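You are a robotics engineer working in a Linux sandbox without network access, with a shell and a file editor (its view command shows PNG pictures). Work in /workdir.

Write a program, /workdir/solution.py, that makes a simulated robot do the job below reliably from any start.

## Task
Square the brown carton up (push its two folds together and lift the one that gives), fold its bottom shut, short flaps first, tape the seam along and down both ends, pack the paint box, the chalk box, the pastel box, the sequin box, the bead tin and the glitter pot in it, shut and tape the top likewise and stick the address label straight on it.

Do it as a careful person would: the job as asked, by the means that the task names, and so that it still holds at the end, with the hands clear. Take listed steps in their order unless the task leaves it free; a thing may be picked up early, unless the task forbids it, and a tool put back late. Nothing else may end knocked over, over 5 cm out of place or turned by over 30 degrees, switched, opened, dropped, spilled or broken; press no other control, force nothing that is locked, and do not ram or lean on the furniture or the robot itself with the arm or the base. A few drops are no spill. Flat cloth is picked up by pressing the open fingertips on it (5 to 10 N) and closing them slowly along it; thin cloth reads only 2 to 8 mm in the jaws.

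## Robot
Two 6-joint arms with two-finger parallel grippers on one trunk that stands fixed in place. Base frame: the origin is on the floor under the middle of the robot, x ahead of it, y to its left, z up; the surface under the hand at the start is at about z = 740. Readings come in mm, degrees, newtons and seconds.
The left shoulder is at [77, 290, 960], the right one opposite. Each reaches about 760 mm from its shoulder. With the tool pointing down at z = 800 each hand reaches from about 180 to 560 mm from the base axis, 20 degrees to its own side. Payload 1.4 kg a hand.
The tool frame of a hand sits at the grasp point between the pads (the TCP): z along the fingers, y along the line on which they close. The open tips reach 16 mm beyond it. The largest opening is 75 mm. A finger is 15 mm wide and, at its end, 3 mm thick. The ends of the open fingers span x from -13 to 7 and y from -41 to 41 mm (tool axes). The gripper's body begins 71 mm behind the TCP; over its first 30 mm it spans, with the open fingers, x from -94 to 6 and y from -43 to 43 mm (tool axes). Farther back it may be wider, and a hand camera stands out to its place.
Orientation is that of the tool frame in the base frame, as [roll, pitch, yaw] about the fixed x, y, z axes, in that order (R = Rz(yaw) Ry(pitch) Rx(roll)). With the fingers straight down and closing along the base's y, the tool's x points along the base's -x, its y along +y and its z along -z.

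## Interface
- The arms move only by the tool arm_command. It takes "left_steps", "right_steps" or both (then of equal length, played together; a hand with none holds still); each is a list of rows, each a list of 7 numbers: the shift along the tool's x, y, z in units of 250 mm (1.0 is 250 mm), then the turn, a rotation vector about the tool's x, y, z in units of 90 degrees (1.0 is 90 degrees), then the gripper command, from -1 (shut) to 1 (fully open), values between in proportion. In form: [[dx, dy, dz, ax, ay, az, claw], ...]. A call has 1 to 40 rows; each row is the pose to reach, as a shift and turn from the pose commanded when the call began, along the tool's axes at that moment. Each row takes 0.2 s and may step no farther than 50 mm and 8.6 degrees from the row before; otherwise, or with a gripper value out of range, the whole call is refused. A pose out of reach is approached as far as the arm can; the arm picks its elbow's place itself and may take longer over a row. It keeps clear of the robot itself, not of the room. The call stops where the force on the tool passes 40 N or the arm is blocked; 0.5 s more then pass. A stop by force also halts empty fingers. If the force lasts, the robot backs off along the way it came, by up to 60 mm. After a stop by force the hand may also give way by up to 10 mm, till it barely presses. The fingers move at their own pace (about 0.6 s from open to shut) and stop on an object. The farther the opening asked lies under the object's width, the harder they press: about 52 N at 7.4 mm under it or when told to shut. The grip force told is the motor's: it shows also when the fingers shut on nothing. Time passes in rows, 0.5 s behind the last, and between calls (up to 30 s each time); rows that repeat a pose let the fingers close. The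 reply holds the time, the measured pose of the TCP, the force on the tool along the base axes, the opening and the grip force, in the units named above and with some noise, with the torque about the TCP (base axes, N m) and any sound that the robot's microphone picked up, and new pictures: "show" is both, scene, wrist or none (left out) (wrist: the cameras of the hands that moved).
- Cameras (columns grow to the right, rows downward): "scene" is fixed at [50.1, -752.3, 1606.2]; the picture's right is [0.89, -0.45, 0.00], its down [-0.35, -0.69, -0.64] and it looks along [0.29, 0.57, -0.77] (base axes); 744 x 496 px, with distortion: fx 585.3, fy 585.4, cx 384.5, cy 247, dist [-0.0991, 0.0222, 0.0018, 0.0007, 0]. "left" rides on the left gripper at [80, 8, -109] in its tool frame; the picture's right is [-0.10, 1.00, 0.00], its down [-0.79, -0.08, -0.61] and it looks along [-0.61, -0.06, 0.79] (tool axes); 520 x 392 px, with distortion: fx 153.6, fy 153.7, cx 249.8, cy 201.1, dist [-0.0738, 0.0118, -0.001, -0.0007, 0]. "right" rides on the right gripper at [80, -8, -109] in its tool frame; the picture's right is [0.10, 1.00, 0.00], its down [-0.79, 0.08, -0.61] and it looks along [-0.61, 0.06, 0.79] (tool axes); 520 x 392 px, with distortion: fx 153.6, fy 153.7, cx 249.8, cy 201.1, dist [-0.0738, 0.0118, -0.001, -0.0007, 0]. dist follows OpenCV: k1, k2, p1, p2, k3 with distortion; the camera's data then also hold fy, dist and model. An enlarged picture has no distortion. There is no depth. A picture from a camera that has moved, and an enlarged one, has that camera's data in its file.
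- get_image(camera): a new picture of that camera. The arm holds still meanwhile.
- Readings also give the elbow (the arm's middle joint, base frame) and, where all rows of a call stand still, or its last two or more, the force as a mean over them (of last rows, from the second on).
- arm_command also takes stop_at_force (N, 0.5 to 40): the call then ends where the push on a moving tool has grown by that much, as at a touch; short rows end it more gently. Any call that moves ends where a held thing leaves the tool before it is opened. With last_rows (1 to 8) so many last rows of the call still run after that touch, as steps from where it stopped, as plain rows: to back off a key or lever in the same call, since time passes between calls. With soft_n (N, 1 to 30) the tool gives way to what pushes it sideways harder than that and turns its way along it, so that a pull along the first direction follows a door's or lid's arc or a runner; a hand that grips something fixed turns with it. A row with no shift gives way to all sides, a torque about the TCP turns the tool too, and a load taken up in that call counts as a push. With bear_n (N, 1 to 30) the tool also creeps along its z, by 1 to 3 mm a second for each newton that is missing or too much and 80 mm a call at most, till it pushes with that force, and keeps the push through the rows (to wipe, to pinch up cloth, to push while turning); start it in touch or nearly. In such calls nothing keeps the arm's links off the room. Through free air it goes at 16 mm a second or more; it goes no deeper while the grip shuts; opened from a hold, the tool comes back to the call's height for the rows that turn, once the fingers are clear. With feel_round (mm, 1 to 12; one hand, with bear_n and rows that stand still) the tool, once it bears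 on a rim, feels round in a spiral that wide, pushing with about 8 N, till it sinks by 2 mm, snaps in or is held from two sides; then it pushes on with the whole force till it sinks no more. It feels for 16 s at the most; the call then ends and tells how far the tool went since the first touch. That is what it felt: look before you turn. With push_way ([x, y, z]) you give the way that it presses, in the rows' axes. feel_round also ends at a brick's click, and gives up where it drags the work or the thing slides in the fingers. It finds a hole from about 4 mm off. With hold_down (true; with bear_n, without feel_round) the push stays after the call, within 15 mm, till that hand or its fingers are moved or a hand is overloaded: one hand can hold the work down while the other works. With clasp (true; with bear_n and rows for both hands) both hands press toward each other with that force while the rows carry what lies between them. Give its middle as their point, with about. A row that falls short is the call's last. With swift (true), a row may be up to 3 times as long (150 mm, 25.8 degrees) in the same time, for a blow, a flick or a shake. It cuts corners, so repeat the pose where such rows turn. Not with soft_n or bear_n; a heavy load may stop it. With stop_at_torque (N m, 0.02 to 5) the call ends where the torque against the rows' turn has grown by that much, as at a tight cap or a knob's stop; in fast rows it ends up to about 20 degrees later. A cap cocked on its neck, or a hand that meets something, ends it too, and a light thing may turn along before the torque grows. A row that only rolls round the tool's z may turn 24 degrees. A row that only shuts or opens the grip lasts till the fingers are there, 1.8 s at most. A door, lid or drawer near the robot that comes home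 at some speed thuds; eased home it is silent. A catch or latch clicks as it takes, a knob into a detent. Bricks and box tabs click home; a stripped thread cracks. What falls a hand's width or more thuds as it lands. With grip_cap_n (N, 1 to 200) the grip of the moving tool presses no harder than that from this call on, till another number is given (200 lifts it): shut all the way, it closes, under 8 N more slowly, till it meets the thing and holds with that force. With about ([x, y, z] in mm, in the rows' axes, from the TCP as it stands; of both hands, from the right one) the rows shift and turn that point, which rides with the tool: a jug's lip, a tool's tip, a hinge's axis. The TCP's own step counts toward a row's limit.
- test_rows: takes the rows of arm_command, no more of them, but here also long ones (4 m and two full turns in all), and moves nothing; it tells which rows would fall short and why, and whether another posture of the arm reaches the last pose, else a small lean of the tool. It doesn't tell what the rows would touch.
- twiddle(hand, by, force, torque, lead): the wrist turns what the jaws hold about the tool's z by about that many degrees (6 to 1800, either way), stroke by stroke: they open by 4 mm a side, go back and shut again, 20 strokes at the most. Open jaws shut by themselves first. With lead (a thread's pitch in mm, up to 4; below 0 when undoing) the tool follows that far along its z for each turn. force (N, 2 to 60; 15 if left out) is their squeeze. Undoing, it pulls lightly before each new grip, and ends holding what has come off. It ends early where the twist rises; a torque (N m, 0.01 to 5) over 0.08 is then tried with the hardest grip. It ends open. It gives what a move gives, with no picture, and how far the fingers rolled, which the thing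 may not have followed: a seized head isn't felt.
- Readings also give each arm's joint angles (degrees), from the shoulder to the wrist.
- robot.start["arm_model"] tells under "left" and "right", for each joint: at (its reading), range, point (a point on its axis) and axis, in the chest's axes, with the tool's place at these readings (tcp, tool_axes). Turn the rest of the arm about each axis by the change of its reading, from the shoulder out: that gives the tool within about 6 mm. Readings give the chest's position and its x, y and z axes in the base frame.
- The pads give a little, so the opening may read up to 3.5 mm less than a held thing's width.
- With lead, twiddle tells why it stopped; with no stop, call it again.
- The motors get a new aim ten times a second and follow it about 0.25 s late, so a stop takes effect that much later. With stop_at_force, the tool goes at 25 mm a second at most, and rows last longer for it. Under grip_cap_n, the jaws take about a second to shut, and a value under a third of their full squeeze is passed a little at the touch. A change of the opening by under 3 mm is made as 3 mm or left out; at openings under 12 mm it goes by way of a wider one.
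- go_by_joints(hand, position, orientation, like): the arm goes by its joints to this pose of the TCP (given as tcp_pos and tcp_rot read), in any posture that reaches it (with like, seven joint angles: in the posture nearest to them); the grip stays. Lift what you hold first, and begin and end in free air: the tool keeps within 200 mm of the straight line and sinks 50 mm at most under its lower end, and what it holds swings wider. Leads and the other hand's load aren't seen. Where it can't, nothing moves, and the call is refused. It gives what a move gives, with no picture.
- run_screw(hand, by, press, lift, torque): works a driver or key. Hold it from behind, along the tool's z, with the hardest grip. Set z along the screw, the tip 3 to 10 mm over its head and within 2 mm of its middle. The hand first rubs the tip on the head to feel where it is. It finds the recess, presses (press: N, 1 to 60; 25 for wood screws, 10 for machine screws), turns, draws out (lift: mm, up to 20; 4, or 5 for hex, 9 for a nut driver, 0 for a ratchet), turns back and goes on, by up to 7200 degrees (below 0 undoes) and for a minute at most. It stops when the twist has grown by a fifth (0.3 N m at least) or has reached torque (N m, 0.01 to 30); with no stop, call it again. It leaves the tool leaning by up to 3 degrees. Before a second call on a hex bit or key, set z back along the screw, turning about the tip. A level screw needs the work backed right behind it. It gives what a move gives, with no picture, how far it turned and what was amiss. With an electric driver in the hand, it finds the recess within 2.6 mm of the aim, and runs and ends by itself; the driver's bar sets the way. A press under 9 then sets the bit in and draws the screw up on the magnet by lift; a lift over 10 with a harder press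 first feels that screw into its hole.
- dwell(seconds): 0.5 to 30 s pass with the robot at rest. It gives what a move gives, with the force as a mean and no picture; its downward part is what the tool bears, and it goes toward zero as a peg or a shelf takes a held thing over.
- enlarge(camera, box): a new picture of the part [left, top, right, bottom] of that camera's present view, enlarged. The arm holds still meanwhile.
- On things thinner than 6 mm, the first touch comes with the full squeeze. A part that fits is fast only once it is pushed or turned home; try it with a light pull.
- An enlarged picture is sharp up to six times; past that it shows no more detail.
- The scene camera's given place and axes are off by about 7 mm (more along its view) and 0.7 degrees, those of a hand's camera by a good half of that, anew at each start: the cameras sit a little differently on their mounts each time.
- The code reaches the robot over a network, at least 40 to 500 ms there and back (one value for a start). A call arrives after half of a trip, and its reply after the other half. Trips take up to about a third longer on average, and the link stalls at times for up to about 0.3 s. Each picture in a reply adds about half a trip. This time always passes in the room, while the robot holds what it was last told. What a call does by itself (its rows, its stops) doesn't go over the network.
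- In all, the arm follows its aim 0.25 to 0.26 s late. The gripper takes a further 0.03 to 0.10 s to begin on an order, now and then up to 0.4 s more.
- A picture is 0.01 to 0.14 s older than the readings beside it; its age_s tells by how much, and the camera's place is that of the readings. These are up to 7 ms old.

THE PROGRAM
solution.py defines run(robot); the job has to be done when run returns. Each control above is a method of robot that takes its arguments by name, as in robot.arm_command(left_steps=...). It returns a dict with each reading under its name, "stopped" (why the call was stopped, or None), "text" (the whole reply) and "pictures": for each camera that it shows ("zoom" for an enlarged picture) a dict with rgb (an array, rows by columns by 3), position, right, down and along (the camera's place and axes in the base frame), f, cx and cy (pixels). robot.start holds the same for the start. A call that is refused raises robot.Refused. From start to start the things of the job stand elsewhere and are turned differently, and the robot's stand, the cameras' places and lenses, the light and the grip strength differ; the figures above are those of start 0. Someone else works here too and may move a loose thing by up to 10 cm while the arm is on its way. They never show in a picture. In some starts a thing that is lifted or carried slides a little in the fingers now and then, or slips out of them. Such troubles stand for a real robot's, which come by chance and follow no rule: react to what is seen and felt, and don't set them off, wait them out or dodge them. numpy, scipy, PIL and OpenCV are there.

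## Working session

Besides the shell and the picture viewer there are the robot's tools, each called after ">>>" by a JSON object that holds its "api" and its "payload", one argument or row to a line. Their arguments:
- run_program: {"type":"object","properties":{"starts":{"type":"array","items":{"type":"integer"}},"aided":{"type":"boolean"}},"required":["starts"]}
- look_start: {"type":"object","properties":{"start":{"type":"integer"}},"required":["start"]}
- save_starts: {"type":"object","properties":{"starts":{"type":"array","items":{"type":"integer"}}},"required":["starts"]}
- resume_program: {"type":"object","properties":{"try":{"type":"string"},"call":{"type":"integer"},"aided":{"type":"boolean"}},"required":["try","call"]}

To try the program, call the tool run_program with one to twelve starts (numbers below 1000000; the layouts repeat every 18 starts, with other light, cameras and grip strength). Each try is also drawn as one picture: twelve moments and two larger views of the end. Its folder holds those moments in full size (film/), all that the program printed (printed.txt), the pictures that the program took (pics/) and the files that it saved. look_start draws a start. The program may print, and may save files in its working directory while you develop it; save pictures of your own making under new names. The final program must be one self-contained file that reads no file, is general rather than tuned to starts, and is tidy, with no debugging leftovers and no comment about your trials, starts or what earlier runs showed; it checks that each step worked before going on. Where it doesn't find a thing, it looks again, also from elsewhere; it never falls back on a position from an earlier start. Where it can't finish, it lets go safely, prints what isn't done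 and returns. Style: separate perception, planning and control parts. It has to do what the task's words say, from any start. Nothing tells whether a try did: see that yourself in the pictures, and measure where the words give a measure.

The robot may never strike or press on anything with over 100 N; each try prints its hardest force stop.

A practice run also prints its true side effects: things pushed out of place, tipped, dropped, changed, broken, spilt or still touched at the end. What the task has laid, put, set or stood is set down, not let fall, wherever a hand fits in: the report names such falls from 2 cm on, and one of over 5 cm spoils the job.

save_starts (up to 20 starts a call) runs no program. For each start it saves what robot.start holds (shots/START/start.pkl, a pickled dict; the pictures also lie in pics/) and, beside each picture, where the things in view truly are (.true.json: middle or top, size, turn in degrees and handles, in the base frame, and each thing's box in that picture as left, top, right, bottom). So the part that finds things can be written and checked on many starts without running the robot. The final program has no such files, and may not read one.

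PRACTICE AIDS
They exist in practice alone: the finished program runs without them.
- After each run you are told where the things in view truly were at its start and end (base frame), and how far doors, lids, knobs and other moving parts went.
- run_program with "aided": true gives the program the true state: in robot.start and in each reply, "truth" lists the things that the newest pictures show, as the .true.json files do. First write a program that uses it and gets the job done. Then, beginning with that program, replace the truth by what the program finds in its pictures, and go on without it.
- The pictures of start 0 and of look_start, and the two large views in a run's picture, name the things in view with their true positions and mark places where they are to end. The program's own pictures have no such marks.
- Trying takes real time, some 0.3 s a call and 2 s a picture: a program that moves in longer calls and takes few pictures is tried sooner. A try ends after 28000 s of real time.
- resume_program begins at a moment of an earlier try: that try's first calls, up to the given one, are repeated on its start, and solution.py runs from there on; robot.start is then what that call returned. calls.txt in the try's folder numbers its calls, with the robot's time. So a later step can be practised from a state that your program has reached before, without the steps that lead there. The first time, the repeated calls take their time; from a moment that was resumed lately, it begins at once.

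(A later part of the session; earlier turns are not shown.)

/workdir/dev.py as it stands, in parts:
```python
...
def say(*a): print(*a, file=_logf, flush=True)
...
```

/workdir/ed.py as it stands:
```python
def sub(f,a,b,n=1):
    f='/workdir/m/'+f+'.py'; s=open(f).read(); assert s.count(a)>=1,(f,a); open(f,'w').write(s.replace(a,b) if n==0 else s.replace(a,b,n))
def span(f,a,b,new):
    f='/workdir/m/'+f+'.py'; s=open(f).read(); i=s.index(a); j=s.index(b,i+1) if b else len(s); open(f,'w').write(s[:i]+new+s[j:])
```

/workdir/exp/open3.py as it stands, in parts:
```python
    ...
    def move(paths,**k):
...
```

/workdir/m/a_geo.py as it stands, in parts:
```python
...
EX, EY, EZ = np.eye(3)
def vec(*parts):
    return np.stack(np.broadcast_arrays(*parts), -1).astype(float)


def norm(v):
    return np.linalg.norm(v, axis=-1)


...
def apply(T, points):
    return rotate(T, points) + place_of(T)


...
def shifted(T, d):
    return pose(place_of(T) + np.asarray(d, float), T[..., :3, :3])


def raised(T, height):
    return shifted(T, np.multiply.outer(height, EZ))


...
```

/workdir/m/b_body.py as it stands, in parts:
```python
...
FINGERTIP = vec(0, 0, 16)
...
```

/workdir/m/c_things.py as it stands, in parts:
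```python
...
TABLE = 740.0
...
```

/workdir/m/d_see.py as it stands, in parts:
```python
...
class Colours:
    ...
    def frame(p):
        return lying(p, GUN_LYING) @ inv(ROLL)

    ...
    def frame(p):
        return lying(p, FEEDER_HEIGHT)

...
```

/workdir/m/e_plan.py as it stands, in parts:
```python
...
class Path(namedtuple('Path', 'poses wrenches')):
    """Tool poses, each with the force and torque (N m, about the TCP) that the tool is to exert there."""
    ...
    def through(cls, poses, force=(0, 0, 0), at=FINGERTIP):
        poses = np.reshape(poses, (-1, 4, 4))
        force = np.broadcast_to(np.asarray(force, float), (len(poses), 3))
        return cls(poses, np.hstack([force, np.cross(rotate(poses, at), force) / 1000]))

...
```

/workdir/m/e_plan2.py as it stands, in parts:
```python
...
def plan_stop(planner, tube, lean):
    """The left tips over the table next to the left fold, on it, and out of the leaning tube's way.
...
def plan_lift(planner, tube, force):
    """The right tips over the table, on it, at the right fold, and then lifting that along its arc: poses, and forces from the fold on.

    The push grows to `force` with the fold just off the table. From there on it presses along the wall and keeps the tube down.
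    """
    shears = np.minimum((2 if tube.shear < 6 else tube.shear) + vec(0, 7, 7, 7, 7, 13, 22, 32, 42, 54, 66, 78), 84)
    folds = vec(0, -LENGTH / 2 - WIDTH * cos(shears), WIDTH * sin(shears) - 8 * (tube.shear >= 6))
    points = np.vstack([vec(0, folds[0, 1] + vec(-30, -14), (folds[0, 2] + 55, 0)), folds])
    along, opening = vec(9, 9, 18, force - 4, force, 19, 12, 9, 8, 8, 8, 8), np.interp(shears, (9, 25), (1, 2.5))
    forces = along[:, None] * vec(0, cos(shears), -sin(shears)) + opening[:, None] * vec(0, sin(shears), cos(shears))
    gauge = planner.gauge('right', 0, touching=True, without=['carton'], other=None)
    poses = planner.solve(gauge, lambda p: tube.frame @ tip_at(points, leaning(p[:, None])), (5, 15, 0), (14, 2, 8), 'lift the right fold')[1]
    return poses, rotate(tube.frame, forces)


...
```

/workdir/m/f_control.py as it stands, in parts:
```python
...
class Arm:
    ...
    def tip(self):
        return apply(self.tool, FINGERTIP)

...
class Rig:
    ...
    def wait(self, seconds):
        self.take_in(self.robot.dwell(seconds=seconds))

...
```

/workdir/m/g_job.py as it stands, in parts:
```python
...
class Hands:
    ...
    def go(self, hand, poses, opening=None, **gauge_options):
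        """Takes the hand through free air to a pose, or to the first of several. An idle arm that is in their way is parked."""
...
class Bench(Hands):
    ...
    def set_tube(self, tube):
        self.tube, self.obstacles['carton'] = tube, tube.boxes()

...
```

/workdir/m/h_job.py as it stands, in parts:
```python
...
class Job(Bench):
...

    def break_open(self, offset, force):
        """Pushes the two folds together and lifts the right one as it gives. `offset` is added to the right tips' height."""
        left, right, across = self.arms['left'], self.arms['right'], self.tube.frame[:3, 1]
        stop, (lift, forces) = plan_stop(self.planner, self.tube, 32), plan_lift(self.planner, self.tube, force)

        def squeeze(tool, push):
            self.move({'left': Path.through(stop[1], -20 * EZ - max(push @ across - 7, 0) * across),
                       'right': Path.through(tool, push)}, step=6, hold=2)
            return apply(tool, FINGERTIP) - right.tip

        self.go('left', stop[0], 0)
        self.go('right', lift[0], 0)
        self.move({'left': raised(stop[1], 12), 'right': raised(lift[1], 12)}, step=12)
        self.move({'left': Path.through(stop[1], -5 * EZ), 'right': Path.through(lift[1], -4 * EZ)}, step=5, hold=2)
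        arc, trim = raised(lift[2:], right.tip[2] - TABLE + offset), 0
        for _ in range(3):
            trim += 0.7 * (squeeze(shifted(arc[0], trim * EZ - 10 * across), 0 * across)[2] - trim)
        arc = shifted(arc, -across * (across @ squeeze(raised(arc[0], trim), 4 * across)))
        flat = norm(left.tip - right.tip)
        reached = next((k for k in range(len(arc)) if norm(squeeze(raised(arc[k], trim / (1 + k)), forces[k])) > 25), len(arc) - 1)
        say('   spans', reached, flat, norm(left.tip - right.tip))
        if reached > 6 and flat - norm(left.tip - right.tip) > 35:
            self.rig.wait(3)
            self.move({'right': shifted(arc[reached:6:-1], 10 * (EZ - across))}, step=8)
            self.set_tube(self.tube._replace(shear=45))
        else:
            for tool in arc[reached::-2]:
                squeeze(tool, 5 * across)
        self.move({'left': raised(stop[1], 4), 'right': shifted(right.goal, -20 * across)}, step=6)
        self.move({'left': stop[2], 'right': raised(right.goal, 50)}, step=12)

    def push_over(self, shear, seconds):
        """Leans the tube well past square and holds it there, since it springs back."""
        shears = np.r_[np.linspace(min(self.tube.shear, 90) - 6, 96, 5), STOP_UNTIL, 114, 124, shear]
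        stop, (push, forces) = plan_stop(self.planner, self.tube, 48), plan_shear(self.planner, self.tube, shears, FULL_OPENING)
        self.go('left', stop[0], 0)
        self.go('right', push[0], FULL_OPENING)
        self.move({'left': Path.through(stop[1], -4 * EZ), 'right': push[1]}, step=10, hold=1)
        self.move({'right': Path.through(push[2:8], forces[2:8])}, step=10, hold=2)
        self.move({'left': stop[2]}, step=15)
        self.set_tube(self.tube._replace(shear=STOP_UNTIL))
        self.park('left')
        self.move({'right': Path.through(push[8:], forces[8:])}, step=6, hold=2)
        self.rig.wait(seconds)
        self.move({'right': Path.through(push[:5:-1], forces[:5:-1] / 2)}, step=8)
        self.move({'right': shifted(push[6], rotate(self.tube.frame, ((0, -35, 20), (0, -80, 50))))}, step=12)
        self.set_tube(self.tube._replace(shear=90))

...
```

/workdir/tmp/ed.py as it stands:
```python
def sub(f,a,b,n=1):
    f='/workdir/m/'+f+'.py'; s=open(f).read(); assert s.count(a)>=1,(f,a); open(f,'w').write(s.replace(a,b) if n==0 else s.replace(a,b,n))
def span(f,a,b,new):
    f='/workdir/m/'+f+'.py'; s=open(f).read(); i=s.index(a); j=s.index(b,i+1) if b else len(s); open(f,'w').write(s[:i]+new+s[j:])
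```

```bash
cd /workdir && ./L
```

```text
runs/073_start3
 SEE 60 tube [388 71.6 9.1] 3 | T0 mid [404 -15 747] yaw 8.1 bb:0 fb:0 lb:0 lt:0 lw:2 rb:-0 rt:-0
 W 63 s [2.0] front z 742.0 fold None tip [-163 266] F [0 0] L [148 72] [-0 1]
 W 65 s [2.0] front z 742.0 fold [-293 7] tip [-318 62] F [0 1] L [148 72] [-0 0]
 W 67 s [2.0] front z 742.0 fold [-293 7] tip [-304 14] F [1 1] L [124 14] [2 2]
 W 69 s [2.0] front z 742.0 fold [-293 7] tip [-307 -5] F [-1 3] L [130 -4] [1 6]
 W 71 s [2.0] front z 742.0 fold [-293 7] tip [-302 -2] F [0 -1] L [133 -5] [-0 20]
 W 73 s [2.0] front z 742.0 fold [-293 7] tip [-301 -0] F [-0 -1] L [132 -5] [0 19]
 W 75 s [2.0] front z 742.0 fold [-293 7] tip [-301 1] F [-0 -1] L [132 -5] [-0 19]
 W 77 s [2.0] front z 742.0 fold [-286 6] tip [-281 5] F [-3 -0] L [132 -5] [-0 20]
 W 79 s [2.0] front z 742.0 fold [-285 7] tip [-278 5] F [-10 0] L [131 -5] [2 18]
 W 81 s [2.0] front z 745.0 fold [-285 19] tip [-278 18] F [-8 -2] L [131 -5] [2 19]
 W 83 s [7.4] front z 742.0 fold [-283 23] tip [-274 21] F [-16 1] L [128 -4] [11 18]
 W 85 s [7.4] front z 742.0 fold [-283 23] tip [-272 22] F [-20 1] L [128 -4] [13 19]
 W 87 s [7.5] front z 742.0 fold [-283 23] tip [-271 21] F [-24 2] L [126 -4] [18 19]
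 W 89 s [11.7] front z 742.0 fold [-282 35] tip [-271 34] F [-18 0] L [128 -4] [11 19]
 W 91 s [20.6] front z 742.0 fold [-276 61] tip [-266 59] F [-12 1] L [131 -5] [4 19]
 W 93 s [30.5] front z 742.0 fold [-264 87] tip [-255 85] F [-9 1] L [131 -5] [2 18]
 W 95 s [41.3] front z 742.0 fold [-247 113] tip [-238 110] F [-8 4] L [132 -5] [0 19]
 W 97 s [55.0] front z 742.0 fold [-218 141] tip [-209 136] F [-7 5] L [133 -5] [-1 18]
 W 99 s [67.7] front z 742.0 fold [-185 159] tip [-178 155] F [-6 6] L [132 -5] [-0 18]
 W 101 s [82.4] front z 743.0 fold [-145 173] tip [-138 166] F [-4 7] L [132 -5] [-1 17]
 spans 11 413.54533101325615 320.28169079481745
 W 104 s [26.0] front z 742.0 fold [-273 75] tip [-263 102] F [0 1] L [132 -5] [1 18]
 W 106 s [25.9] front z 743.0 fold [-273 75] tip [-283 100] F [0 0] L [127 -0] [1 -1]
 W 108 s [25.9] front z 742.0 fold [-273 75] tip [-284 145] F [1 -1] L [164 47] [-1 -2]
== end call 108 t 201 real 68 views 2
```

```bash
cd /workdir && ./py - <<'E'
from ed import *
sub('e_plan2',"vec(0, 7, 7, 7, 7, 13, 22, 32, 42, 54, 66, 78), 84)","vec(0, 7, 7, 7, 7, 13, 22, 32, 44, 58, 72, 86, 100), 102)")
sub('e_plan2',"19, 12, 9, 8, 8, 8, 8), np.interp(shears, (9, 25), (1, 2.5))","19, 12, 9, 8, 8, 8, 8, 8), np.interp(shears, (9, 25, 90), (1, 2.5, 3.5))")
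span('h_job',"    def break_open(","    def push_over",'''    def break_open(self, offset, force):
        """Pushes the two folds together and lifts the right one as it gives. `offset` is added to the right tips' height."""
        left, right, across = self.arms['left'], self.arms['right'], self.tube.frame[:3, 1]
        stop, low_stop = plan_stop(self.planner, self.tube, 32), plan_stop(self.planner, self.tube, 46)
        lift, forces = plan_lift(self.planner, self.tube, force)

        def squeeze(tool, push):
            holding = low_stop[1] if tool[2, 3] > TABLE + 150 else stop[1]
            self.move({'left': Path.through(holding, -min(8 + push @ across, 20) * EZ - max(push @ across - 7, 0) * across),
                       'right': Path.through(tool, push)}, step=6, turn=3, hold=2)
            return apply(tool, FINGERTIP) - right.tip

        self.go('left', stop[0], 0)
        self.go('right', lift[0], 0)
        self.move({'left': raised(stop[1], 12), 'right': raised(lift[1], 12)}, step=12)
        self.move({'left': Path.through(stop[1], -5 * EZ), 'right': Path.through(lift[1], -4 * EZ)}, step=5, hold=2)
        arc, trim = raised(lift[2:], right.tip[2] - TABLE + offset), 0
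        for _ in range(3):
            trim += 0.7 * (squeeze(shifted(arc[0], trim * EZ - 10 * across), 0 * across)[2] - trim)
        arc = shifted(arc, -across * (across @ squeeze(raised(arc[0], trim), 4 * across)))
        flat = norm(left.tip - right.tip)
        reached = next((k for k in range(len(arc)) if norm(squeeze(raised(arc[k], trim / (1 + k)), forces[k])) > 25), len(arc) - 1)
        say('   spans', reached, flat, norm(left.tip - right.tip))
        if reached > 7 and flat - norm(left.tip - right.tip) > 40:
            self.rig.wait(3)
            self.move({'right': shifted(arc[reached:7:-1], 8 * (EZ - across))}, step=8)
            self.set_tube(self.tube._replace(shear=45))
        else:
            for tool in arc[reached::-2]:
                squeeze(tool, 5 * across)
        self.move({'left': raised(left.goal, 4), 'right': shifted(right.goal, -20 * across)}, step=6)
        self.move({'left': low_stop[2], 'right': raised(right.goal, 50)}, step=12)

''')
E
U=5 ./mk
```

```text
00:30:49
```

>>> {"api": "run_program", "payload": {
  "starts": [0,1,3,5,6,7],
  "aided": true
}}

```text
start 0: the program ran to its end; ended at 416 s after 202 calls; force stops 0; side effects: none; picture: runs/074_start0/film.png
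truly, at the start (base frame, mm): brown carton middle [262.0, -102.0, 742.0], turned -89.0 degrees; paint box middle [388.0, 121.0, 754.0], turned -3.0 degrees; brown carton inside top [218.0, -103.0, 828.0], turned -89.0 degrees; chalk box middle [224.0, 132.0, 751.0], turned 129.0 degrees; pastel box middle [233.0, 252.0, 750.0], turned 140.0 degrees; sequin box middle [472.0, 220.0, 752.0], turned -160.0 degrees; bead tin middle [609.0, 114.0, 752.0], turned 107.0 degrees; glitter pot middle [499.0, 135.0, 756.0], turned 63.0 degrees; address label middle [602.0, -460.0, 815.0], turned -83.0 degrees; brown carton left top flap middle [351.0, -65.0, 749.0], turned to 0.0 degrees (shut 90.0, open 0.0); brown carton left wall middle [261.0, -67.0, 749.0], turned to 2.0 degrees (shut 90.0, open 0.0); brown carton front top flap middle [356.0, -100.0, 742.0], turned to 0.0 degrees (shut 90.0, open 0.0); brown carton left bottom flap middle [171.0, -69.0, 749.0], turned to 0.0 degrees (shut 90.0, open 0.0); brown carton front bottom flap middle [168.0, -105.0, 742.0], turned to 0.0 degrees (shut 90.0, open 0.0); brown carton back top flap middle [360.0, -270.0, 752.0], turned to 0.0 degrees (shut 90.0, open 0.0); brown carton back wall middle [266.0, -272.0, 752.0], turned to 178.0 degrees (shut 90.0, open 0.0)
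truly, at the end (base frame, mm): brown carton middle [254.0, -57.0, 742.0], turned -83.0 degrees; paint box middle [388.0, 121.0, 754.0], turned -3.0 degrees; brown carton inside top [209.0, -62.0, 828.0], turned -83.0 degrees; chalk box middle [224.0, 132.0, 751.0], turned 129.0 degrees; pastel box middle [233.0, 252.0, 750.0], turned 140.0 degrees; sequin box middle [472.0, 220.0, 752.0], turned -160.0 degrees; bead tin middle [609.0, 114.0, 752.0], turned 107.0 degrees; glitter pot middle [499.0, 135.0, 756.0], turned 63.0 degrees; address label middle [602.0, -460.0, 815.0], turned -83.0 degrees; brown carton right wall middle [278.0, -260.0, 745.0], turned to 2.1 degrees (shut 90.0, open 0.0); brown carton right top flap middle [367.0, -250.0, 745.0], turned to 0.0 degrees (shut 90.0, open 0.0); brown carton left top flap middle [339.0, -11.0, 748.0], turned to 0.3 degrees (shut 90.0, open 0.0); red tape gun middle [316.0, -534.0, 769.0], turned 13.0 degrees; brown carton left wall middle [250.0, -22.0, 749.0], turned to 2.1 degrees (shut 90.0, open 0.0); brown carton back wall middle [274.0, -225.0, 752.0], turned to 177.9 degrees (shut 90.0, open 0.0); brown carton back top flap middle [367.0, -214.0, 751.0], turned to 0.4 degrees (shut 90.0, open 0.0)
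truly, parts that move: brown carton left top flap turns from 90 (shut) to 0 (open) degrees: 0 at the start, 0 to 0.4 on the way, 0.3 at the end; brown carton left wall turns from 90 (shut) to 0 (open) degrees: 2 at the start, 2 to 16.8 on the way, 2.1 at the end; brown carton front top flap turns from 90 (shut) to 0 (open) degrees: 0 at the start, 0 to 0.4 on the way, 0 at the end; brown carton left bottom flap turns from 90 (shut) to 0 (open) degrees: 0 at the start, -0.8 to 0 on the way, -0.1 at the end; brown carton front bottom flap turns from 90 (shut) to 0 (open) degrees: 0 at the start, 0 to 0.7 on the way, 0.4 at the end; brown carton back top flap turns from 90 (shut) to 0 (open) degrees: 0 at the start, 0 to 0.4 on the way, 0.4 at the end; brown carton back wall turns from 90 (shut) to 0 (open) degrees: 178 at the start, 163.2 to 178 on the way, 177.9 at the end; brown carton right top flap turns from 90 (shut) to 0 (open) degrees: -0 at the start, -0 to 0.2 on the way, 0 at the end
Trying to square the carton up: a move was stopped: out of reach
Trying to square the carton up: a move was stopped: out of reach
Trying to square the carton up: a move was stopped: out of reach
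Trying to square the carton up: a move was stopped: out of reach

start 1: the program ran to its end; ended at 390 s after 162 calls; force stops 0; side effects: none; picture: runs/074_start1/film.png
truly, at the start (base frame, mm): paint box middle [375.0, 103.0, 754.0], turned 100.0 degrees; brown carton inside top [352.0, -80.0, 829.0], turned -95.0 degrees; chalk box middle [485.0, 208.0, 751.0], turned 10.0 degrees; pastel box middle [291.0, 223.0, 750.0], turned 163.0 degrees; sequin box middle [646.0, 139.0, 752.0], turned 13.0 degrees; bead tin middle [484.0, 107.0, 752.0], turned -22.0 degrees; glitter pot middle [263.0, 132.0, 756.0], turned 42.0 degrees; address label middle [642.0, -438.0, 815.0], turned -98.0 degrees; brown carton back wall middle [383.0, -253.0, 752.0], turned to 178.0 degrees (shut 90.0, open 0.0); brown carton back bottom flap middle [289.0, -246.0, 752.0], turned to 0.0 degrees (shut 90.0, open 0.0); brown carton right wall middle [380.0, -289.0, 745.0], turned to 2.0 degrees (shut 90.0, open 0.0); brown carton right bottom flap middle [290.0, -281.0, 745.0], turned to -0.0 degrees (shut 90.0, open 0.0); brown carton front bottom flap middle [303.0, -76.0, 742.0], turned to 0.0 degrees (shut 90.0, open 0.0); brown carton back top flap middle [476.0, -261.0, 752.0], turned to 0.0 degrees (shut 90.0, open 0.0); brown carton left wall middle [400.0, -49.0, 749.0], turned to 2.0 degrees (shut 90.0, open 0.0); brown carton left bottom flap middle [310.0, -42.0, 749.0], turned to 0.0 degrees (shut 90.0, open 0.0)
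truly, at the end (base frame, mm): brown carton middle [336.0, -108.0, 876.0], turned -93.0 degrees; paint box middle [377.0, 120.0, 754.0], turned 98.0 degrees; brown carton inside top [423.0, -113.0, 921.0], turned -93.0 degrees; chalk box middle [485.0, 208.0, 751.0], turned 10.0 degrees; pastel box middle [291.0, 223.0, 750.0], turned 163.0 degrees; sequin box middle [646.0, 139.0, 752.0], turned 13.0 degrees; bead tin middle [484.0, 107.0, 752.0], turned -22.0 degrees; glitter pot middle [263.0, 132.0, 756.0], turned 42.0 degrees; address label middle [642.0, -438.0, 815.0], turned -98.0 degrees; brown carton front bottom flap middle [335.0, -108.0, 970.0], turned to -1.4 degrees (shut 90.0, open 0.0); brown carton right bottom flap middle [420.0, -194.0, 921.0], turned to 92.9 degrees (shut 90.0, open 0.0); brown carton left bottom flap middle [425.0, -37.0, 924.0], turned to 88.4 degrees (shut 90.0, open 0.0); brown carton back bottom flap middle [510.0, -123.0, 970.0], turned to -1.4 degrees (shut 90.0, open 0.0); brown carton right wall middle [417.0, -237.0, 876.0], turned to 87.8 degrees (shut 90.0, open 0.0); brown carton left wall middle [429.0, 6.0, 876.0], turned to 87.8 degrees (shut 90.0, open 0.0); brown carton back wall middle [509.0, -123.0, 876.0], turned to 92.2 degrees (shut 90.0, open 0.0)
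truly, parts that move: brown carton back wall turns from 90 (shut) to 0 (open) degrees: 178 at the start, 45 to 178 on the way, 92.2 at the end; brown carton back bottom flap turns from 90 (shut) to 0 (open) degrees: 0 at the start, -6.2 to 0 on the way, -1.4 at the end; brown carton right wall turns from 90 (shut) to 0 (open) degrees: 2 at the start, 2 to 135 on the way, 87.8 at the end; brown carton right bottom flap turns from 90 (shut) to 0 (open) degrees: -0 at the start, -0 to 152.1 on the way, 92.9 at the end; brown carton front bottom flap turns from 90 (shut) to 0 (open) degrees: 0 at the start, -5.9 to 0.2 on the way, -1.4 at the end; brown carton back top flap turns from 90 (shut) to 0 (open) degrees: 0 at the start, -1.1 to 0 on the way, -0.9 at the end; brown carton left wall turns from 90 (shut) to 0 (open) degrees: 2 at the start, 2 to 105 on the way, 87.8 at the end; brown carton left bottom flap turns from 90 (shut) to 0 (open) degrees: 0 at the start, 0 to 145 on the way, 88.4 at the end

start 3: the program ran to its end; ended at 534 s after 210 calls; force stops 1, the hardest at 40 N; side effects: none; picture: runs/074_start3/film.png
truly, at the start (base frame, mm): paint box middle [536.0, 273.0, 754.0], turned 88.0 degrees; brown carton inside top [348.0, 63.0, 828.0], turned -82.0 degrees; chalk box middle [374.0, 247.0, 751.0], turned -2.0 degrees; pastel box middle [426.0, 363.0, 750.0], turned -40.0 degrees; sequin box middle [384.0, 454.0, 752.0], turned -22.0 degrees; bead tin middle [543.0, 376.0, 752.0], turned -118.0 degrees; glitter pot middle [692.0, 393.0, 756.0], turned -40.0 degrees; address label middle [711.0, -349.0, 815.0], turned -59.0 degrees; brown carton back bottom flap middle [323.0, -112.0, 752.0], turned to 0.0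 degrees (shut 90.0, open 0.0); brown carton front bottom flap middle [299.0, 56.0, 742.0], turned to 0.0 degrees (shut 90.0, open 0.0); brown carton left bottom flap middle [298.0, 91.0, 749.0], turned to 0.0 degrees (shut 90.0, open 0.0); brown carton right bottom flap middle [332.0, -147.0, 745.0], turned to -0.0 degrees (shut 90.0, open 0.0); brown carton back wall middle [416.0, -99.0, 752.0], turned to 178.0 degrees (shut 90.0, open 0.0); brown carton left wall middle [387.0, 104.0, 749.0], turned to 2.0 degrees (shut 90.0, open 0.0); brown carton back top flap middle [509.0, -86.0, 752.0], turned to 0.0 degrees (shut 90.0, open 0.0); brown carton front top flap middle [485.0, 82.0, 742.0], turned to 0.0 degrees (shut 90.0, open 0.0)
truly, at the end (base frame, mm): paint box middle [536.0, 273.0, 754.0], turned 88.0 degrees; brown carton inside top [287.0, 324.0, 828.0], turned -85.0 degrees; chalk box middle [333.0, 469.0, 766.0], turned 1.0 degrees; pastel box middle [420.0, 485.0, 750.0], turned -5.0 degrees; sequin box middle [350.0, 506.0, 752.0], turned 0.0 degrees; bead tin middle [543.0, 376.0, 752.0], turned -118.0 degrees; glitter pot middle [692.0, 393.0, 756.0], turned -40.0 degrees; address label middle [711.0, -349.0, 815.0], turned -59.0 degrees; brown carton left wall middle [328.0, 364.0, 759.0], turned to 9.0 degrees (shut 90.0, open 0.0); brown carton left bottom flap middle [239.0, 356.0, 759.0], turned to 0.0 degrees (shut 90.0, open 0.0); brown carton left top flap middle [418.0, 373.0, 759.0], turned to 0.2 degrees (shut 90.0, open 0.0); brown carton right wall middle [351.0, 125.0, 755.0], turned to 9.0 degrees (shut 90.0, open 0.0); brown carton front bottom flap middle [238.0, 319.0, 742.0], turned to 0.2 degrees (shut 90.0, open 0.0);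 brown carton back wall middle [348.0, 161.0, 772.0], turned to 171.0 degrees (shut 90.0, open 0.0); brown carton right bottom flap middle [262.0, 116.0, 755.0], turned to -0.1 degrees (shut 90.0, open 0.0); brown carton right top flap middle [441.0, 134.0, 755.0], turned to 0.1 degrees (shut 90.0, open 0.0)
truly, parts that move: brown carton back bottom flap turns from 90 (shut) to 0 (open) degrees: 0 at the start, 0 to 0.2 on the way, 0.2 at the end; brown carton front bottom flap turns from 90 (shut) to 0 (open) degrees: 0 at the start, 0 to 1 on the way, 0.2 at the end; brown carton left bottom flap turns from 90 (shut) to 0 (open) degrees: 0 at the start, 0 to 0 on the way, 0 at the end; brown carton right bottom flap turns from 90 (shut) to 0 (open) degrees: -0 at the start, -0.3 to -0 on the way, -0.1 at the end; brown carton back wall turns from 90 (shut) to 0 (open) degrees: 178 at the start, 101.9 to 178 on the way, 171 at the end; brown carton left wall turns from 90 (shut) to 0 (open) degrees: 2 at the start, 2 to 78.1 on the way, 9 at the end; brown carton back top flap turns from 90 (shut) to 0 (open) degrees: 0 at the start, 0 to 0.1 on the way, 0.1 at the end; brown carton front top flap turns from 90 (shut) to 0 (open) degrees: 0 at the start, 0 to 0.5 on the way, 0 at the end
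Trying to square the carton up: a move was stopped: stopped in row 5 (right hand): the force on the tool passed its limit at 40 N (the readings are from after the stop); the commanded pose is now the measured one
Trying to square the carton up: a move was stopped: stopped in row 7 (right hand): the arm was blocked (hand on something outside); the commanded pose is now the measured one
Trying to square the carton up: a move was stopped: stopped in row 12 (right hand): the arm was blocked (hand on something outside); the commanded pose is now the measured one
Trying to square the carton up: a move was stopped: stopped in row 11 (right hand): the arm was blocked (hand on something outside); the commanded pose is now the measured one

start 5: the program ran to its end; ended at 712 s after 302 calls; force stops 0; side effects: none; picture: runs/074_start5/film.png
truly, at the start (base frame, mm): brown carton middle [363.0, 83.0, 742.0], turned -77.0 degrees; paint box middle [436.0, 311.0, 754.0], turned -36.0 degrees; brown carton inside top [320.0, 72.0, 828.0], turned -77.0 degrees; chalk box middle [295.0, 313.0, 751.0], turned -25.0 degrees; pastel box middle [286.0, 460.0, 750.0], turned 119.0 degrees; sequin box middle [571.0, 346.0, 752.0], turned 66.0 degrees; bead tin middle [640.0, 448.0, 752.0], turned 24.0 degrees; glitter pot middle [396.0, 424.0, 756.0], turned 9.0 degrees; address label middle [650.0, -284.0, 815.0], turned -123.0 degrees; brown carton front bottom flap middle [272.0, 61.0, 742.0], turned to 0.0 degrees (shut 90.0, open 0.0); brown carton left bottom flap middle [268.0, 96.0, 749.0], turned to 0.0 degrees (shut 90.0, open 0.0); brown carton left wall middle [355.0, 117.0, 749.0], turned to 2.0 degrees (shut 90.0, open 0.0); brown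 carton back bottom flap middle [311.0, -104.0, 752.0], turned to 0.0 degrees (shut 90.0, open 0.0); brown carton back wall middle [402.0, -83.0, 752.0], turned to 178.0 degrees (shut 90.0, open 0.0); brown carton right bottom flap middle [323.0, -138.0, 745.0], turned to -0.0 degrees (shut 90.0, open 0.0); brown carton right wall middle [410.0, -117.0, 745.0], turned to 2.0 degrees (shut 90.0, open 0.0)
truly, at the end (base frame, mm): brown carton middle [322.0, -50.0, 876.0], turned -85.0 degrees; paint box middle [436.0, 311.0, 754.0], turned -36.0 degrees; brown carton inside top [408.0, -42.0, 921.0], turned -85.0 degrees; chalk box middle [295.0, 313.0, 751.0], turned -25.0 degrees; pastel box middle [286.0, 460.0, 750.0], turned 119.0 degrees; sequin box middle [571.0, 346.0, 752.0], turned 66.0 degrees; glitter pot middle [396.0, 424.0, 756.0], turned 9.0 degrees; address label middle [650.0, -284.0, 815.0], turned -123.0 degrees; brown carton right bottom flap middle [404.0, -217.0, 966.0], turned to -2.3 degrees (shut 90.0, open 0.0); brown carton back bottom flap middle [464.0, -141.0, 970.0], turned to 7.2 degrees (shut 90.0, open 0.0); brown carton left bottom flap middle [386.0, 25.0, 966.0], turned to 1.4 degrees (shut 90.0, open 0.0); brown carton front bottom flap middle [321.0, -50.0, 970.0], turned to -0.8 degrees (shut 90.0, open 0.0); brown carton right wall middle [405.0, -216.0, 876.0], turned to 52.6 degrees (shut 90.0, open 0.0); brown carton back wall middle [469.0, -140.0, 876.0], turned to 127.4 degrees (shut 90.0, open 0.0); brown carton left wall middle [386.0, 26.0, 876.0], turned to 52.6 degrees (shut 90.0, open 0.0); brown carton right top flap middle [405.0, -216.0, 787.0], turned to -0.2 degrees (shut 90.0, open 0.0)
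truly, parts that move: brown carton front bottom flap turns from 90 (shut) to 0 (open) degrees: 0 at the start, -2.1 to 0.7 on the way, -0.8 at the end; brown carton left bottom flap turns from 90 (shut) to 0 (open) degrees: 0 at the start, 0 to 10.9 on the way, 1.4 at the end; brown carton left wall turns from 90 (shut) to 0 (open) degrees: 2 at the start, 2 to 105.6 on the way, 52.6 at the end; brown carton back bottom flap turns from 90 (shut) to 0 (open) degrees: 0 at the start, -1.8 to 21.1 on the way, 7.2 at the end; brown carton back wall turns from 90 (shut) to 0 (open) degrees: 178 at the start, 45 to 178 on the way, 127.4 at the end; brown carton right bottom flap turns from 90 (shut) to 0 (open) degrees: -0 at the start, -10.5 to 11.4 on the way, -2.3 at the end; brown carton right wall turns from 90 (shut) to 0 (open) degrees: 2 at the start, 2 to 135 on the way, 52.6 at the end; brown carton left top flap turns from 90 (shut) to 0 (open) degrees: 0 at the start, 0 to 2.8 on the way, 0.9 at the end
Trying to fold the short bottom flaps: a flap does not give way
Trying to fold the short bottom flaps: the carton could not be turned
Trying to fold the short bottom flaps: a flap does not give way
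Trying to fold the short bottom flaps: a flap does not give way

start 6: the program ran to its end; ended at 391 s after 160 calls; force stops 0; side effects: none; picture: runs/074_start6/film.png
truly, at the start (base frame, mm): brown carton middle [317.0, 112.0, 742.0], turned -75.0 degrees; paint box middle [396.0, 354.0, 754.0], turned -171.0 degrees; brown carton inside top [274.0, 100.0, 828.0], turned -75.0 degrees; chalk box middle [263.0, 326.0, 751.0], turned 122.0 degrees; pastel box middle [283.0, 449.0, 750.0], turned -75.0 degrees; sequin box middle [511.0, 255.0, 752.0], turned 106.0 degrees; bead tin middle [515.0, 368.0, 752.0], turned 46.0 degrees; glitter pot middle [539.0, 454.0, 756.0], turned -83.0 degrees; address label middle [684.0, -284.0, 815.0], turned -91.0 degrees; brown carton back bottom flap middle [270.0, -77.0, 752.0], turned to 0.0 degrees (shut 90.0, open 0.0); brown carton back wall middle [361.0, -52.0, 752.0], turned to 178.0 degrees (shut 90.0, open 0.0); brown carton front bottom flap middle [227.0, 87.0, 742.0], turned to 0.0 degrees (shut 90.0, open 0.0); brown carton left bottom flap middle [221.0, 122.0, 749.0], turned to 0.0 degrees (shut 90.0, open 0.0); brown carton left wall middle [308.0, 146.0, 749.0], turned to 2.0 degrees (shut 90.0, open 0.0); brown carton back top flap middle [452.0, -28.0, 752.0], turned to 0.0 degrees (shut 90.0, open 0.0); brown carton front top flap middle [408.0, 136.0, 742.0], turned to 0.0 degrees (shut 90.0, open 0.0)
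truly, at the end (base frame, mm): brown carton middle [332.0, -35.0, 876.0], turned -94.0 degrees; paint box middle [396.0, 354.0, 754.0], turned -171.0 degrees; brown carton inside top [418.0, -41.0, 921.0], turned -94.0 degrees; chalk box middle [310.0, 324.0, 751.0], turned 122.0 degrees; pastel box middle [283.0, 449.0, 750.0], turned -75.0 degrees; sequin box middle [511.0, 255.0, 752.0], turned 106.0 degrees; bead tin middle [515.0, 368.0, 752.0], turned 46.0 degrees; glitter pot middle [539.0, 454.0, 756.0], turned -83.0 degrees; address label middle [684.0, -284.0, 815.0], turned -91.0 degrees; brown carton front bottom flap middle [332.0, -35.0, 970.0], turned to 0.8 degrees (shut 90.0, open 0.0); brown carton right bottom flap middle [413.0, -119.0, 922.0], turned to 91.6 degrees (shut 90.0, open 0.0); brown carton left bottom flap middle [424.0, 38.0, 921.0], turned to 92.7 degrees (shut 90.0, open 0.0); brown carton back bottom flap middle [506.0, -47.0, 970.0], turned to -1.0 degrees (shut 90.0, open 0.0); brown carton right wall middle [410.0, -162.0, 876.0], turned to 89.9 degrees (shut 90.0, open 0.0); brown carton left wall middle [427.0, 81.0, 876.0], turned to 89.9 degrees (shut 90.0, open 0.0); brown carton back wall middle [505.0, -47.0, 876.0], turned to 90.1 degrees (shut 90.0, open 0.0)
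truly, parts that move: brown carton back bottom flap turns from 90 (shut) to 0 (open) degrees: 0 at the start, -1.1 to 0 on the way, -1 at the end; brown carton back wall turns from 90 (shut) to 0 (open) degrees: 178 at the start, 45 to 178 on the way, 90.1 at the end; brown carton front bottom flap turns from 90 (shut) to 0 (open) degrees: 0 at the start, 0 to 0.8 on the way, 0.8 at the end; brown carton left bottom flap turns from 90 (shut) to 0 (open) degrees: 0 at the start, 0 to 151.8 on the way, 92.7 at the end; brown carton left wall turns from 90 (shut) to 0 (open) degrees: 2 at the start, 2 to 99.8 on the way, 89.9 at the end; brown carton back top flap turns from 90 (shut) to 0 (open) degrees: 0 at the start, 0 to 0 on the way, 0 at the end; brown carton front top flap turns from 90 (shut) to 0 (open) degrees: 0 at the start, 0 to 0.9 on the way, 0.9 at the end; brown carton left top flap turns from 90 (shut) to 0 (open) degrees: 0 at the start, 0 to 12.1 on the way, 1.1 at the end

start 7: the program ran to its end; ended at 418 s after 172 calls; force stops 0; side effects: none; picture: runs/074_start7/film.png
truly, at the start (base frame, mm): brown carton middle [470.0, -42.0, 742.0], turned -87.0 degrees; paint box middle [556.0, 174.0, 754.0], turned -70.0 degrees; brown carton inside top [425.0, -45.0, 828.0], turned -87.0 degrees; chalk box middle [367.0, 170.0, 751.0], turned -1.0 degrees; pastel box middle [470.0, 276.0, 750.0], turned 9.0 degrees; sequin box middle [727.0, 240.0, 752.0], turned -93.0 degrees; bead tin middle [591.0, 287.0, 752.0], turned -29.0 degrees; glitter pot middle [358.0, 301.0, 756.0], turned -168.0 degrees; address label middle [749.0, -414.0, 815.0], turned -75.0 degrees; brown carton front bottom flap middle [376.0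, -47.0, 742.0], turned to 0.0 degrees (shut 90.0, open 0.0); brown carton back bottom flap middle [385.0, -217.0, 752.0], turned to 0.0 degrees (shut 90.0, open 0.0); wooden gift tray middle [399.0, 530.0, 755.0], turned -90.0 degrees; brown carton left bottom flap middle [378.0, -12.0, 749.0], turned to 0.0 degrees (shut 90.0, open 0.0); ribbon roll middle [270.0, 708.0, 753.0], turned 90.0 degrees; brown carton right bottom flap middle [391.0, -252.0, 745.0], turned to -0.0 degrees (shut 90.0, open 0.0); brown carton back wall middle [479.0, -212.0, 752.0], turned to 178.0 degrees (shut 90.0, open 0.0)
truly, at the end (base frame, mm): brown carton middle [335.0, -81.0, 876.0], turned -95.0 degrees; paint box middle [556.0, 174.0, 754.0], turned -70.0 degrees; brown carton inside top [421.0, -88.0, 921.0], turned -95.0 degrees; chalk box middle [367.0, 170.0, 751.0], turned -1.0 degrees; pastel box middle [470.0, 276.0, 750.0], turned 9.0 degrees; sequin box middle [727.0, 240.0, 752.0], turned -93.0 degrees; bead tin middle [591.0, 287.0, 752.0], turned -29.0 degrees; glitter pot middle [358.0, 301.0, 756.0], turned -168.0 degrees; address label middle [749.0, -414.0, 815.0], turned -75.0 degrees; brown carton front bottom flap middle [334.0, -81.0, 970.0], turned to -1.4 degrees (shut 90.0, open 0.0); brown carton right bottom flap middle [416.0, -170.0, 923.0], turned to 90.4 degrees (shut 90.0, open 0.0); brown carton left bottom flap middle [426.0, -13.0, 921.0], turned to 92.3 degrees (shut 90.0, open 0.0); brown carton back bottom flap middle [509.0, -102.0, 970.0], turned to -1.5 degrees (shut 90.0, open 0.0); brown carton right wall middle [411.0, -213.0, 876.0], turned to 87.7 degrees (shut 90.0, open 0.0); brown carton left wall middle [431.0, 30.0, 876.0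], turned to 87.7 degrees (shut 90.0, open 0.0); brown carton back wall middle [507.0, -102.0, 876.0], turned to 92.3 degrees (shut 90.0, open 0.0)
truly, parts that move: brown carton front bottom flap turns from 90 (shut) to 0 (open) degrees: 0 at the start, -4.4 to 0.2 on the way, -1.4 at the end; brown carton back bottom flap turns from 90 (shut) to 0 (open) degrees: 0 at the start, -5 to 0 on the way, -1.5 at the end; brown carton left bottom flap turns from 90 (shut) to 0 (open) degrees: 0 at the start, 0 to 151.2 on the way, 92.3 at the end; brown carton right bottom flap turns from 90 (shut) to 0 (open) degrees: -0 at the start, -0 to 148.2 on the way, 90.4 at the end; brown carton back wall turns from 90 (shut) to 0 (open) degrees: 178 at the start, 45 to 178 on the way, 92.3 at the end; brown carton left wall turns from 90 (shut) to 0 (open) degrees: 2 at the start, 2 to 105.5 on the way, 87.7 at the end; brown carton right wall turns from 90 (shut) to 0 (open) degrees: 2 at the start, 2 to 135 on the way, 87.7 at the end; brown carton back top flap turns from 90 (shut) to 0 (open) degrees: 0 at the start, 0 to 0 on the way, 0 at the end
```

```bash
cd /workdir && for s in 0 3 5; do RUN=074_start$s N=40 W=200 ./L "== 2" | grep -v "fit"; done; cat tmp/g3.py
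```

```text
runs/074_start0
== 2 square the carton up call 56 t 116 real 167
 SEE 60 tube [315.9 -108.5 1.1] 4 | T0 mid [264 -187 747] yaw 1.4 bb:0 bt:0 fb:0 lb:0 lw:2 rb:-0 rt:-0
 SEE 62 gun [499.9 -522.7 14.4] err [0.2 -1.1 1.4]
 SEE 79 tube [313.6 -108.1 1.1] 4 | T0 bb:0 bt:0 fb:0 lb:0 rb:-0 rt:-0
 spans 7 415.5642457738482 364.46367757137796
 SEE 105 tube [303.1 -103.9 2.7] 3 | T0 mid [269 -185 747] yaw 3.3 bb:0 bt:0 lb:-1 lt:-0 lw:2 rb:-0 rt:0
 spans 8 415.54188320183016 412.0010707196978
 SEE 133 tube [298.5 -119.6 8.3] 3 | T0 mid [282 -201 747] yaw 7.7 bb:-0 bt:0 fb:0 lb:-0 lt:0 lw:2 rb:1 rt:0
 ! 141 arm_command left hand out of reach, approached as far as the arm can: row 2 (row 2: the arm would meet the robot's body; short by 3.0 mm and 1.0 degrees)
 TROUBLE 141 a move was stopped: out of reach 5 ['attempt:1945', 'square_up:1961', 'break_open:1993', 'squeeze:1982', 'move:1716']
 SEE 153 tube [326.4 -127.1 0.4] 5 | T0 mid [282 -201 747] yaw 7.7 bb:-0 bt:0 fb:0 lb:-0 lw:2 rb:1 rt:0
 ! 164 arm_command right hand out of reach, approached as far as the arm can: row 8 (row 8: the arm would meet the robot's body; short by 7.0 mm and 2.0 degrees)
 TROUBLE 164 a move was stopped: out of reach 6 ['attempt:1945', 'square_up:1961', 'break_open:1995', '<genexpr>:1995', 'squeeze:1982', 'move:1716']
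 SEE 176 tube [295.3 -58.1 4.3] 2 | T0 mid [264 -141 747] yaw 6.7 bb:-0 bt:0 ft:0 lt:0 lw:2 rb:1 rt:0
 ! 181 arm_command left hand out of reach, approached as far as the arm can: row 1 (row 1: the arm would meet the robot's body; short by 6.0 mm and 1.0 degrees)
 TROUBLE 181 a move was stopped: out of reach 5 ['attempt:1945', 'square_up:1961', 'break_open:1992', 'squeeze:1982', 'move:1716']
 SEE 193 tube [299 -58.3 7.1] 4 | T0 mid [264 -141 747] yaw 6.7 bb:-0 bt:0 lb:-0 lt:0 lw:2 rb:1 rt:0
 ! 198 arm_command left hand out of reach, approached as far as the arm can: row 1 (row 1: the arm would meet the robot's body; short by 7.0 mm and 1.0 degrees)
 TROUBLE 198 a move was stopped: out of reach 5 ['attempt:1945', 'square_up:1961', 'break_open:1992', 'squeeze:1982', 'move:1716']
== end call 202 t 416 real 379 views 40
runs/074_start3
== 2 square the carton up call 56 t 129 real 183
 SEE 60 tube [388.4 71.4 8.9] 3 | T0 bb:0 fb:0 ft:0 lb:0 lt:0 lw:2 rb:-0
 spans 11 412.82827317925666 328.727911883691
 SEE 88 tube [387 75.1 8.8] 21 | T0 bb:0 bt:0 fb:0 lb:0 lw:25 rb:-0
 ! 101 arm_command stopped in row 5 (right hand): the force on the tool passed its limit at 40 N (the readings are from after the stop); the commanded pose is now the measured one
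 TROUBLE 101 a move was stopped: stopped in row 5 (right hand): the force on the tool passed its limit at 40 N (the readings are from after the stop); the commanded pose is now the measured one 6 ['at
 SEE 113 tube [366.5 102.3 6.6] 28 | T0 mid [378.5 27 776 ] yaw 6.9 bb:0 bt:0 fb:1 lb:0 lw:22 rb:-0
 SEE 135 tube [341.7 232.6 4.1] 29 | T0 mid [339.5 215.5 752 ] yaw 7.9 bb:0 bt:0 fb:0 lb:0 lt:0 lw:6 rb:-0
 SEE 149 tube [324.4 298.6 5.4] 0 | T0 bb:0 bt:0 fb:0 ft:0 lb:0 lt:0 lw:2 rb:-0
 ! 160 arm_command left hand out of reach, approached as far as the arm can: row 6 (row 6: the arm would meet the robot's body; short by 3.0 mm and 1.0 degrees) | stopped in row 7 (right hand): the ar
 TROUBLE 160 a move was stopped: stopped in row 7 (right hand): the arm was blocked (hand on something outside); the commanded pose is now the measured one 6 ['attempt:1945', 'square_up:1961', 'break_
 SEE 172 tube [322.3 309.2 4.1] 3 | T0 bb:0 bt:0 fb:0 lb:0 lt:0 lw:6 rb:-0
 ! 183 arm_command stopped in row 12 (right hand): the arm was blocked (hand on something outside); the commanded pose is now the measured one
 TROUBLE 183 a move was stopped: stopped in row 12 (right hand): the arm was blocked (hand on something outside); the commanded pose is now the measured one 6 ['attempt:1945', 'square_up:1961', 'break
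 SEE 195 tube [323 321.4 4.6] 7 | T0 bb:0 bt:0 fb:0 lb:0 lt:0 lw:9 rb:-0
 ! 206 arm_command stopped in row 11 (right hand): the arm was blocked (hand on something outside); the commanded pose is now the measured one
 TROUBLE 206 a move was stopped: stopped in row 11 (right hand): the arm was blocked (hand on something outside); the commanded pose is now the measured one 6 ['attempt:1945', 'square_up:1961', 'break
== end call 210 t 534 real 484 views 42
runs/074_start5
== 2 square the carton up call 56 t 120 real 172
 SEE 60 tube [364.2 72.9 13.5] 4 | T0 mid [382.5 0 747 ] yaw 13.2 bb:0 bt:0 fb:0 lb:0 lw:2 rb:-0 rt:-0
 SEE 62 gun [534.5 -367.8 -1.6] err [-2.6 -6.4 0.4]
 SEE 79 tube [364.4 73.2 13.5] 4 | T0 mid [382.5 0 747 ] yaw 13.2 bb:0 fb:0 lb:0 lw:2 rb:-0
 spans 12 414.6290715067266 269.1364304144119
 SEE 108 tube [363.9 78.2 12.2] 42 | T0 mid [378.5 24.5 801.5] yaw 12.6 bb:0 bt:0 lb:0 lw:42 rb:-0 rt:-0
 SEE 122 tube [370 38.6 14.5] 93 | T0 mid [368 51 828.5] yaw 13.8 bb:0 bt:0 lb:0 lw:93 rb:-0 rt:-0
== 3 stand it bottom up call 122 t 289 real 298
 SEE 126 tube [369.8 38.4 14 ] 94 | T0 mid [368 51 828.5] yaw 13.8 bb:0 bt:0 lb:0 lw:93 rb:-0
 SEE 138 carton [415.1 -24.9 -1.7] [14 0 -27 0] | T90 mid [412.5 -30.5 876 ] yaw -3.1 bb:0 fb:1 lb:0 lw:72 rb:-0 rt:-0
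== 4 fold the short bottom flaps call 138 t 336 real 337
 SEE 142 carton [416.2 -18.2 -1.7] [19 0 -29 15] | T90 mid [412.5 -30.5 876 ] yaw -3.1 bb:0 fb:1 lb:0 lw:72 rb:-0
 SEE 154 carton [418.2 -47.3 -4.6] [0 0 -17 0] | T90 mid [418.5 -38 876 ] yaw -5.4 bb:0 fb:0 lb:0 lw:80 rb:-0
 TROUBLE 170 a flap does not give way 3 ['attempt:1945', 'fold_short_flaps:2162', 'fold:2148']
 SEE 178 carton [381 -35.9 46.7] [65 0 0 26] | T90 mid [407.5 -67 876 ] yaw 44.2 bb:-1 fb:-1 lb:1 lw:52 rb:1
 SEE 191 carton [412 -78.8 4.9] [19 0 0 24] | T90 mid [406 -92.5 876 ] yaw 4.2 bb:7 fb:-1 lb:1 lw:64 rb:-1
 SEE 203 carton [401 -73.9 3.6] [15 0 0 20] | T90 mid [398.5 -76.5 876 ] yaw 2.6 bb:8 fb:-1 lb:1 lw:73 rb:-1
 SEE 215 carton [402.1 -60.7 -1.5] [0 0 0 17] | T90 mid [401 -57 876] yaw -2.3 bb:8 fb:-1 lb:1 lw:78 rb:-2
 TROUBLE 223 the carton could not be turned 3 ['attempt:1945', 'fold_short_flaps:2161', 'turn_to:2099']
 SEE 231 carton [417 -56.3 -4.9] [0 0 -22 23] | T90 mid [411.5 -54 876 ] yaw -5.9 bb:8 fb:0 lb:1 lw:67 rb:-1
 SEE 243 carton [412.9 -42.8 -2.2] [17 0 -31 22] | T90 mid [408 -46.5 876 ] yaw -3.3 bb:8 fb:0 lb:1 lw:69 rb:-1
 TROUBLE 259 a flap does not give way 3 ['attempt:1945', 'fold_short_flaps:2162', 'fold:2148']
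 SEE 271 carton [392.6 -25.2 46.8] [24 31 -39 20] | T90 mid [417 -10.5 876 ] yaw 45.8 bb:5 fb:-0 lb:1 lw:41 rb:-2
 SEE 283 carton [424.9 -52.3 -1.4] [21 0 -45 27] | T90 mid [414 -68.5 876 ] yaw -3.8 bb:8 fb:-0 lb:1 lw:60 rb:-2
 TROUBLE 298 a flap does not give way 3 ['attempt:1945', 'fold_short_flaps:2162', 'fold:2148']
== end call 302 t 712 real 638 views 60
from t import *
def tips(run,k,c,a,b):
    job=state(run,k)[0]; L=pickle.load(open(rundir(run)+'/log.pkl','rb')); F=inv(c)
    for n,name,kw,r in L:
        if a<=n<=b and 'left_tcp_pos' in r:
            job.rig.take_in(r); o=[n,r['t']]
            for h,A in job.arms.items():
                o+=[h[0],apply(F,A.tip).round(),'F',rotate(F,A.force).round(),'hp',vec(heading(rotate(F,A.tool[:3,2])),np.degrees(np.arcsin(-A.tool[2,2]))).round()]
            print(*o)
if __name__=='__main__':
    tips(65,15,level_pose(406,-47.5,TABLE+53.25+51.5,24.2),600,613)
    print(); tips(59,5,level_pose(398,-52,TABLE+136.5+51.5,45),174,188)
```

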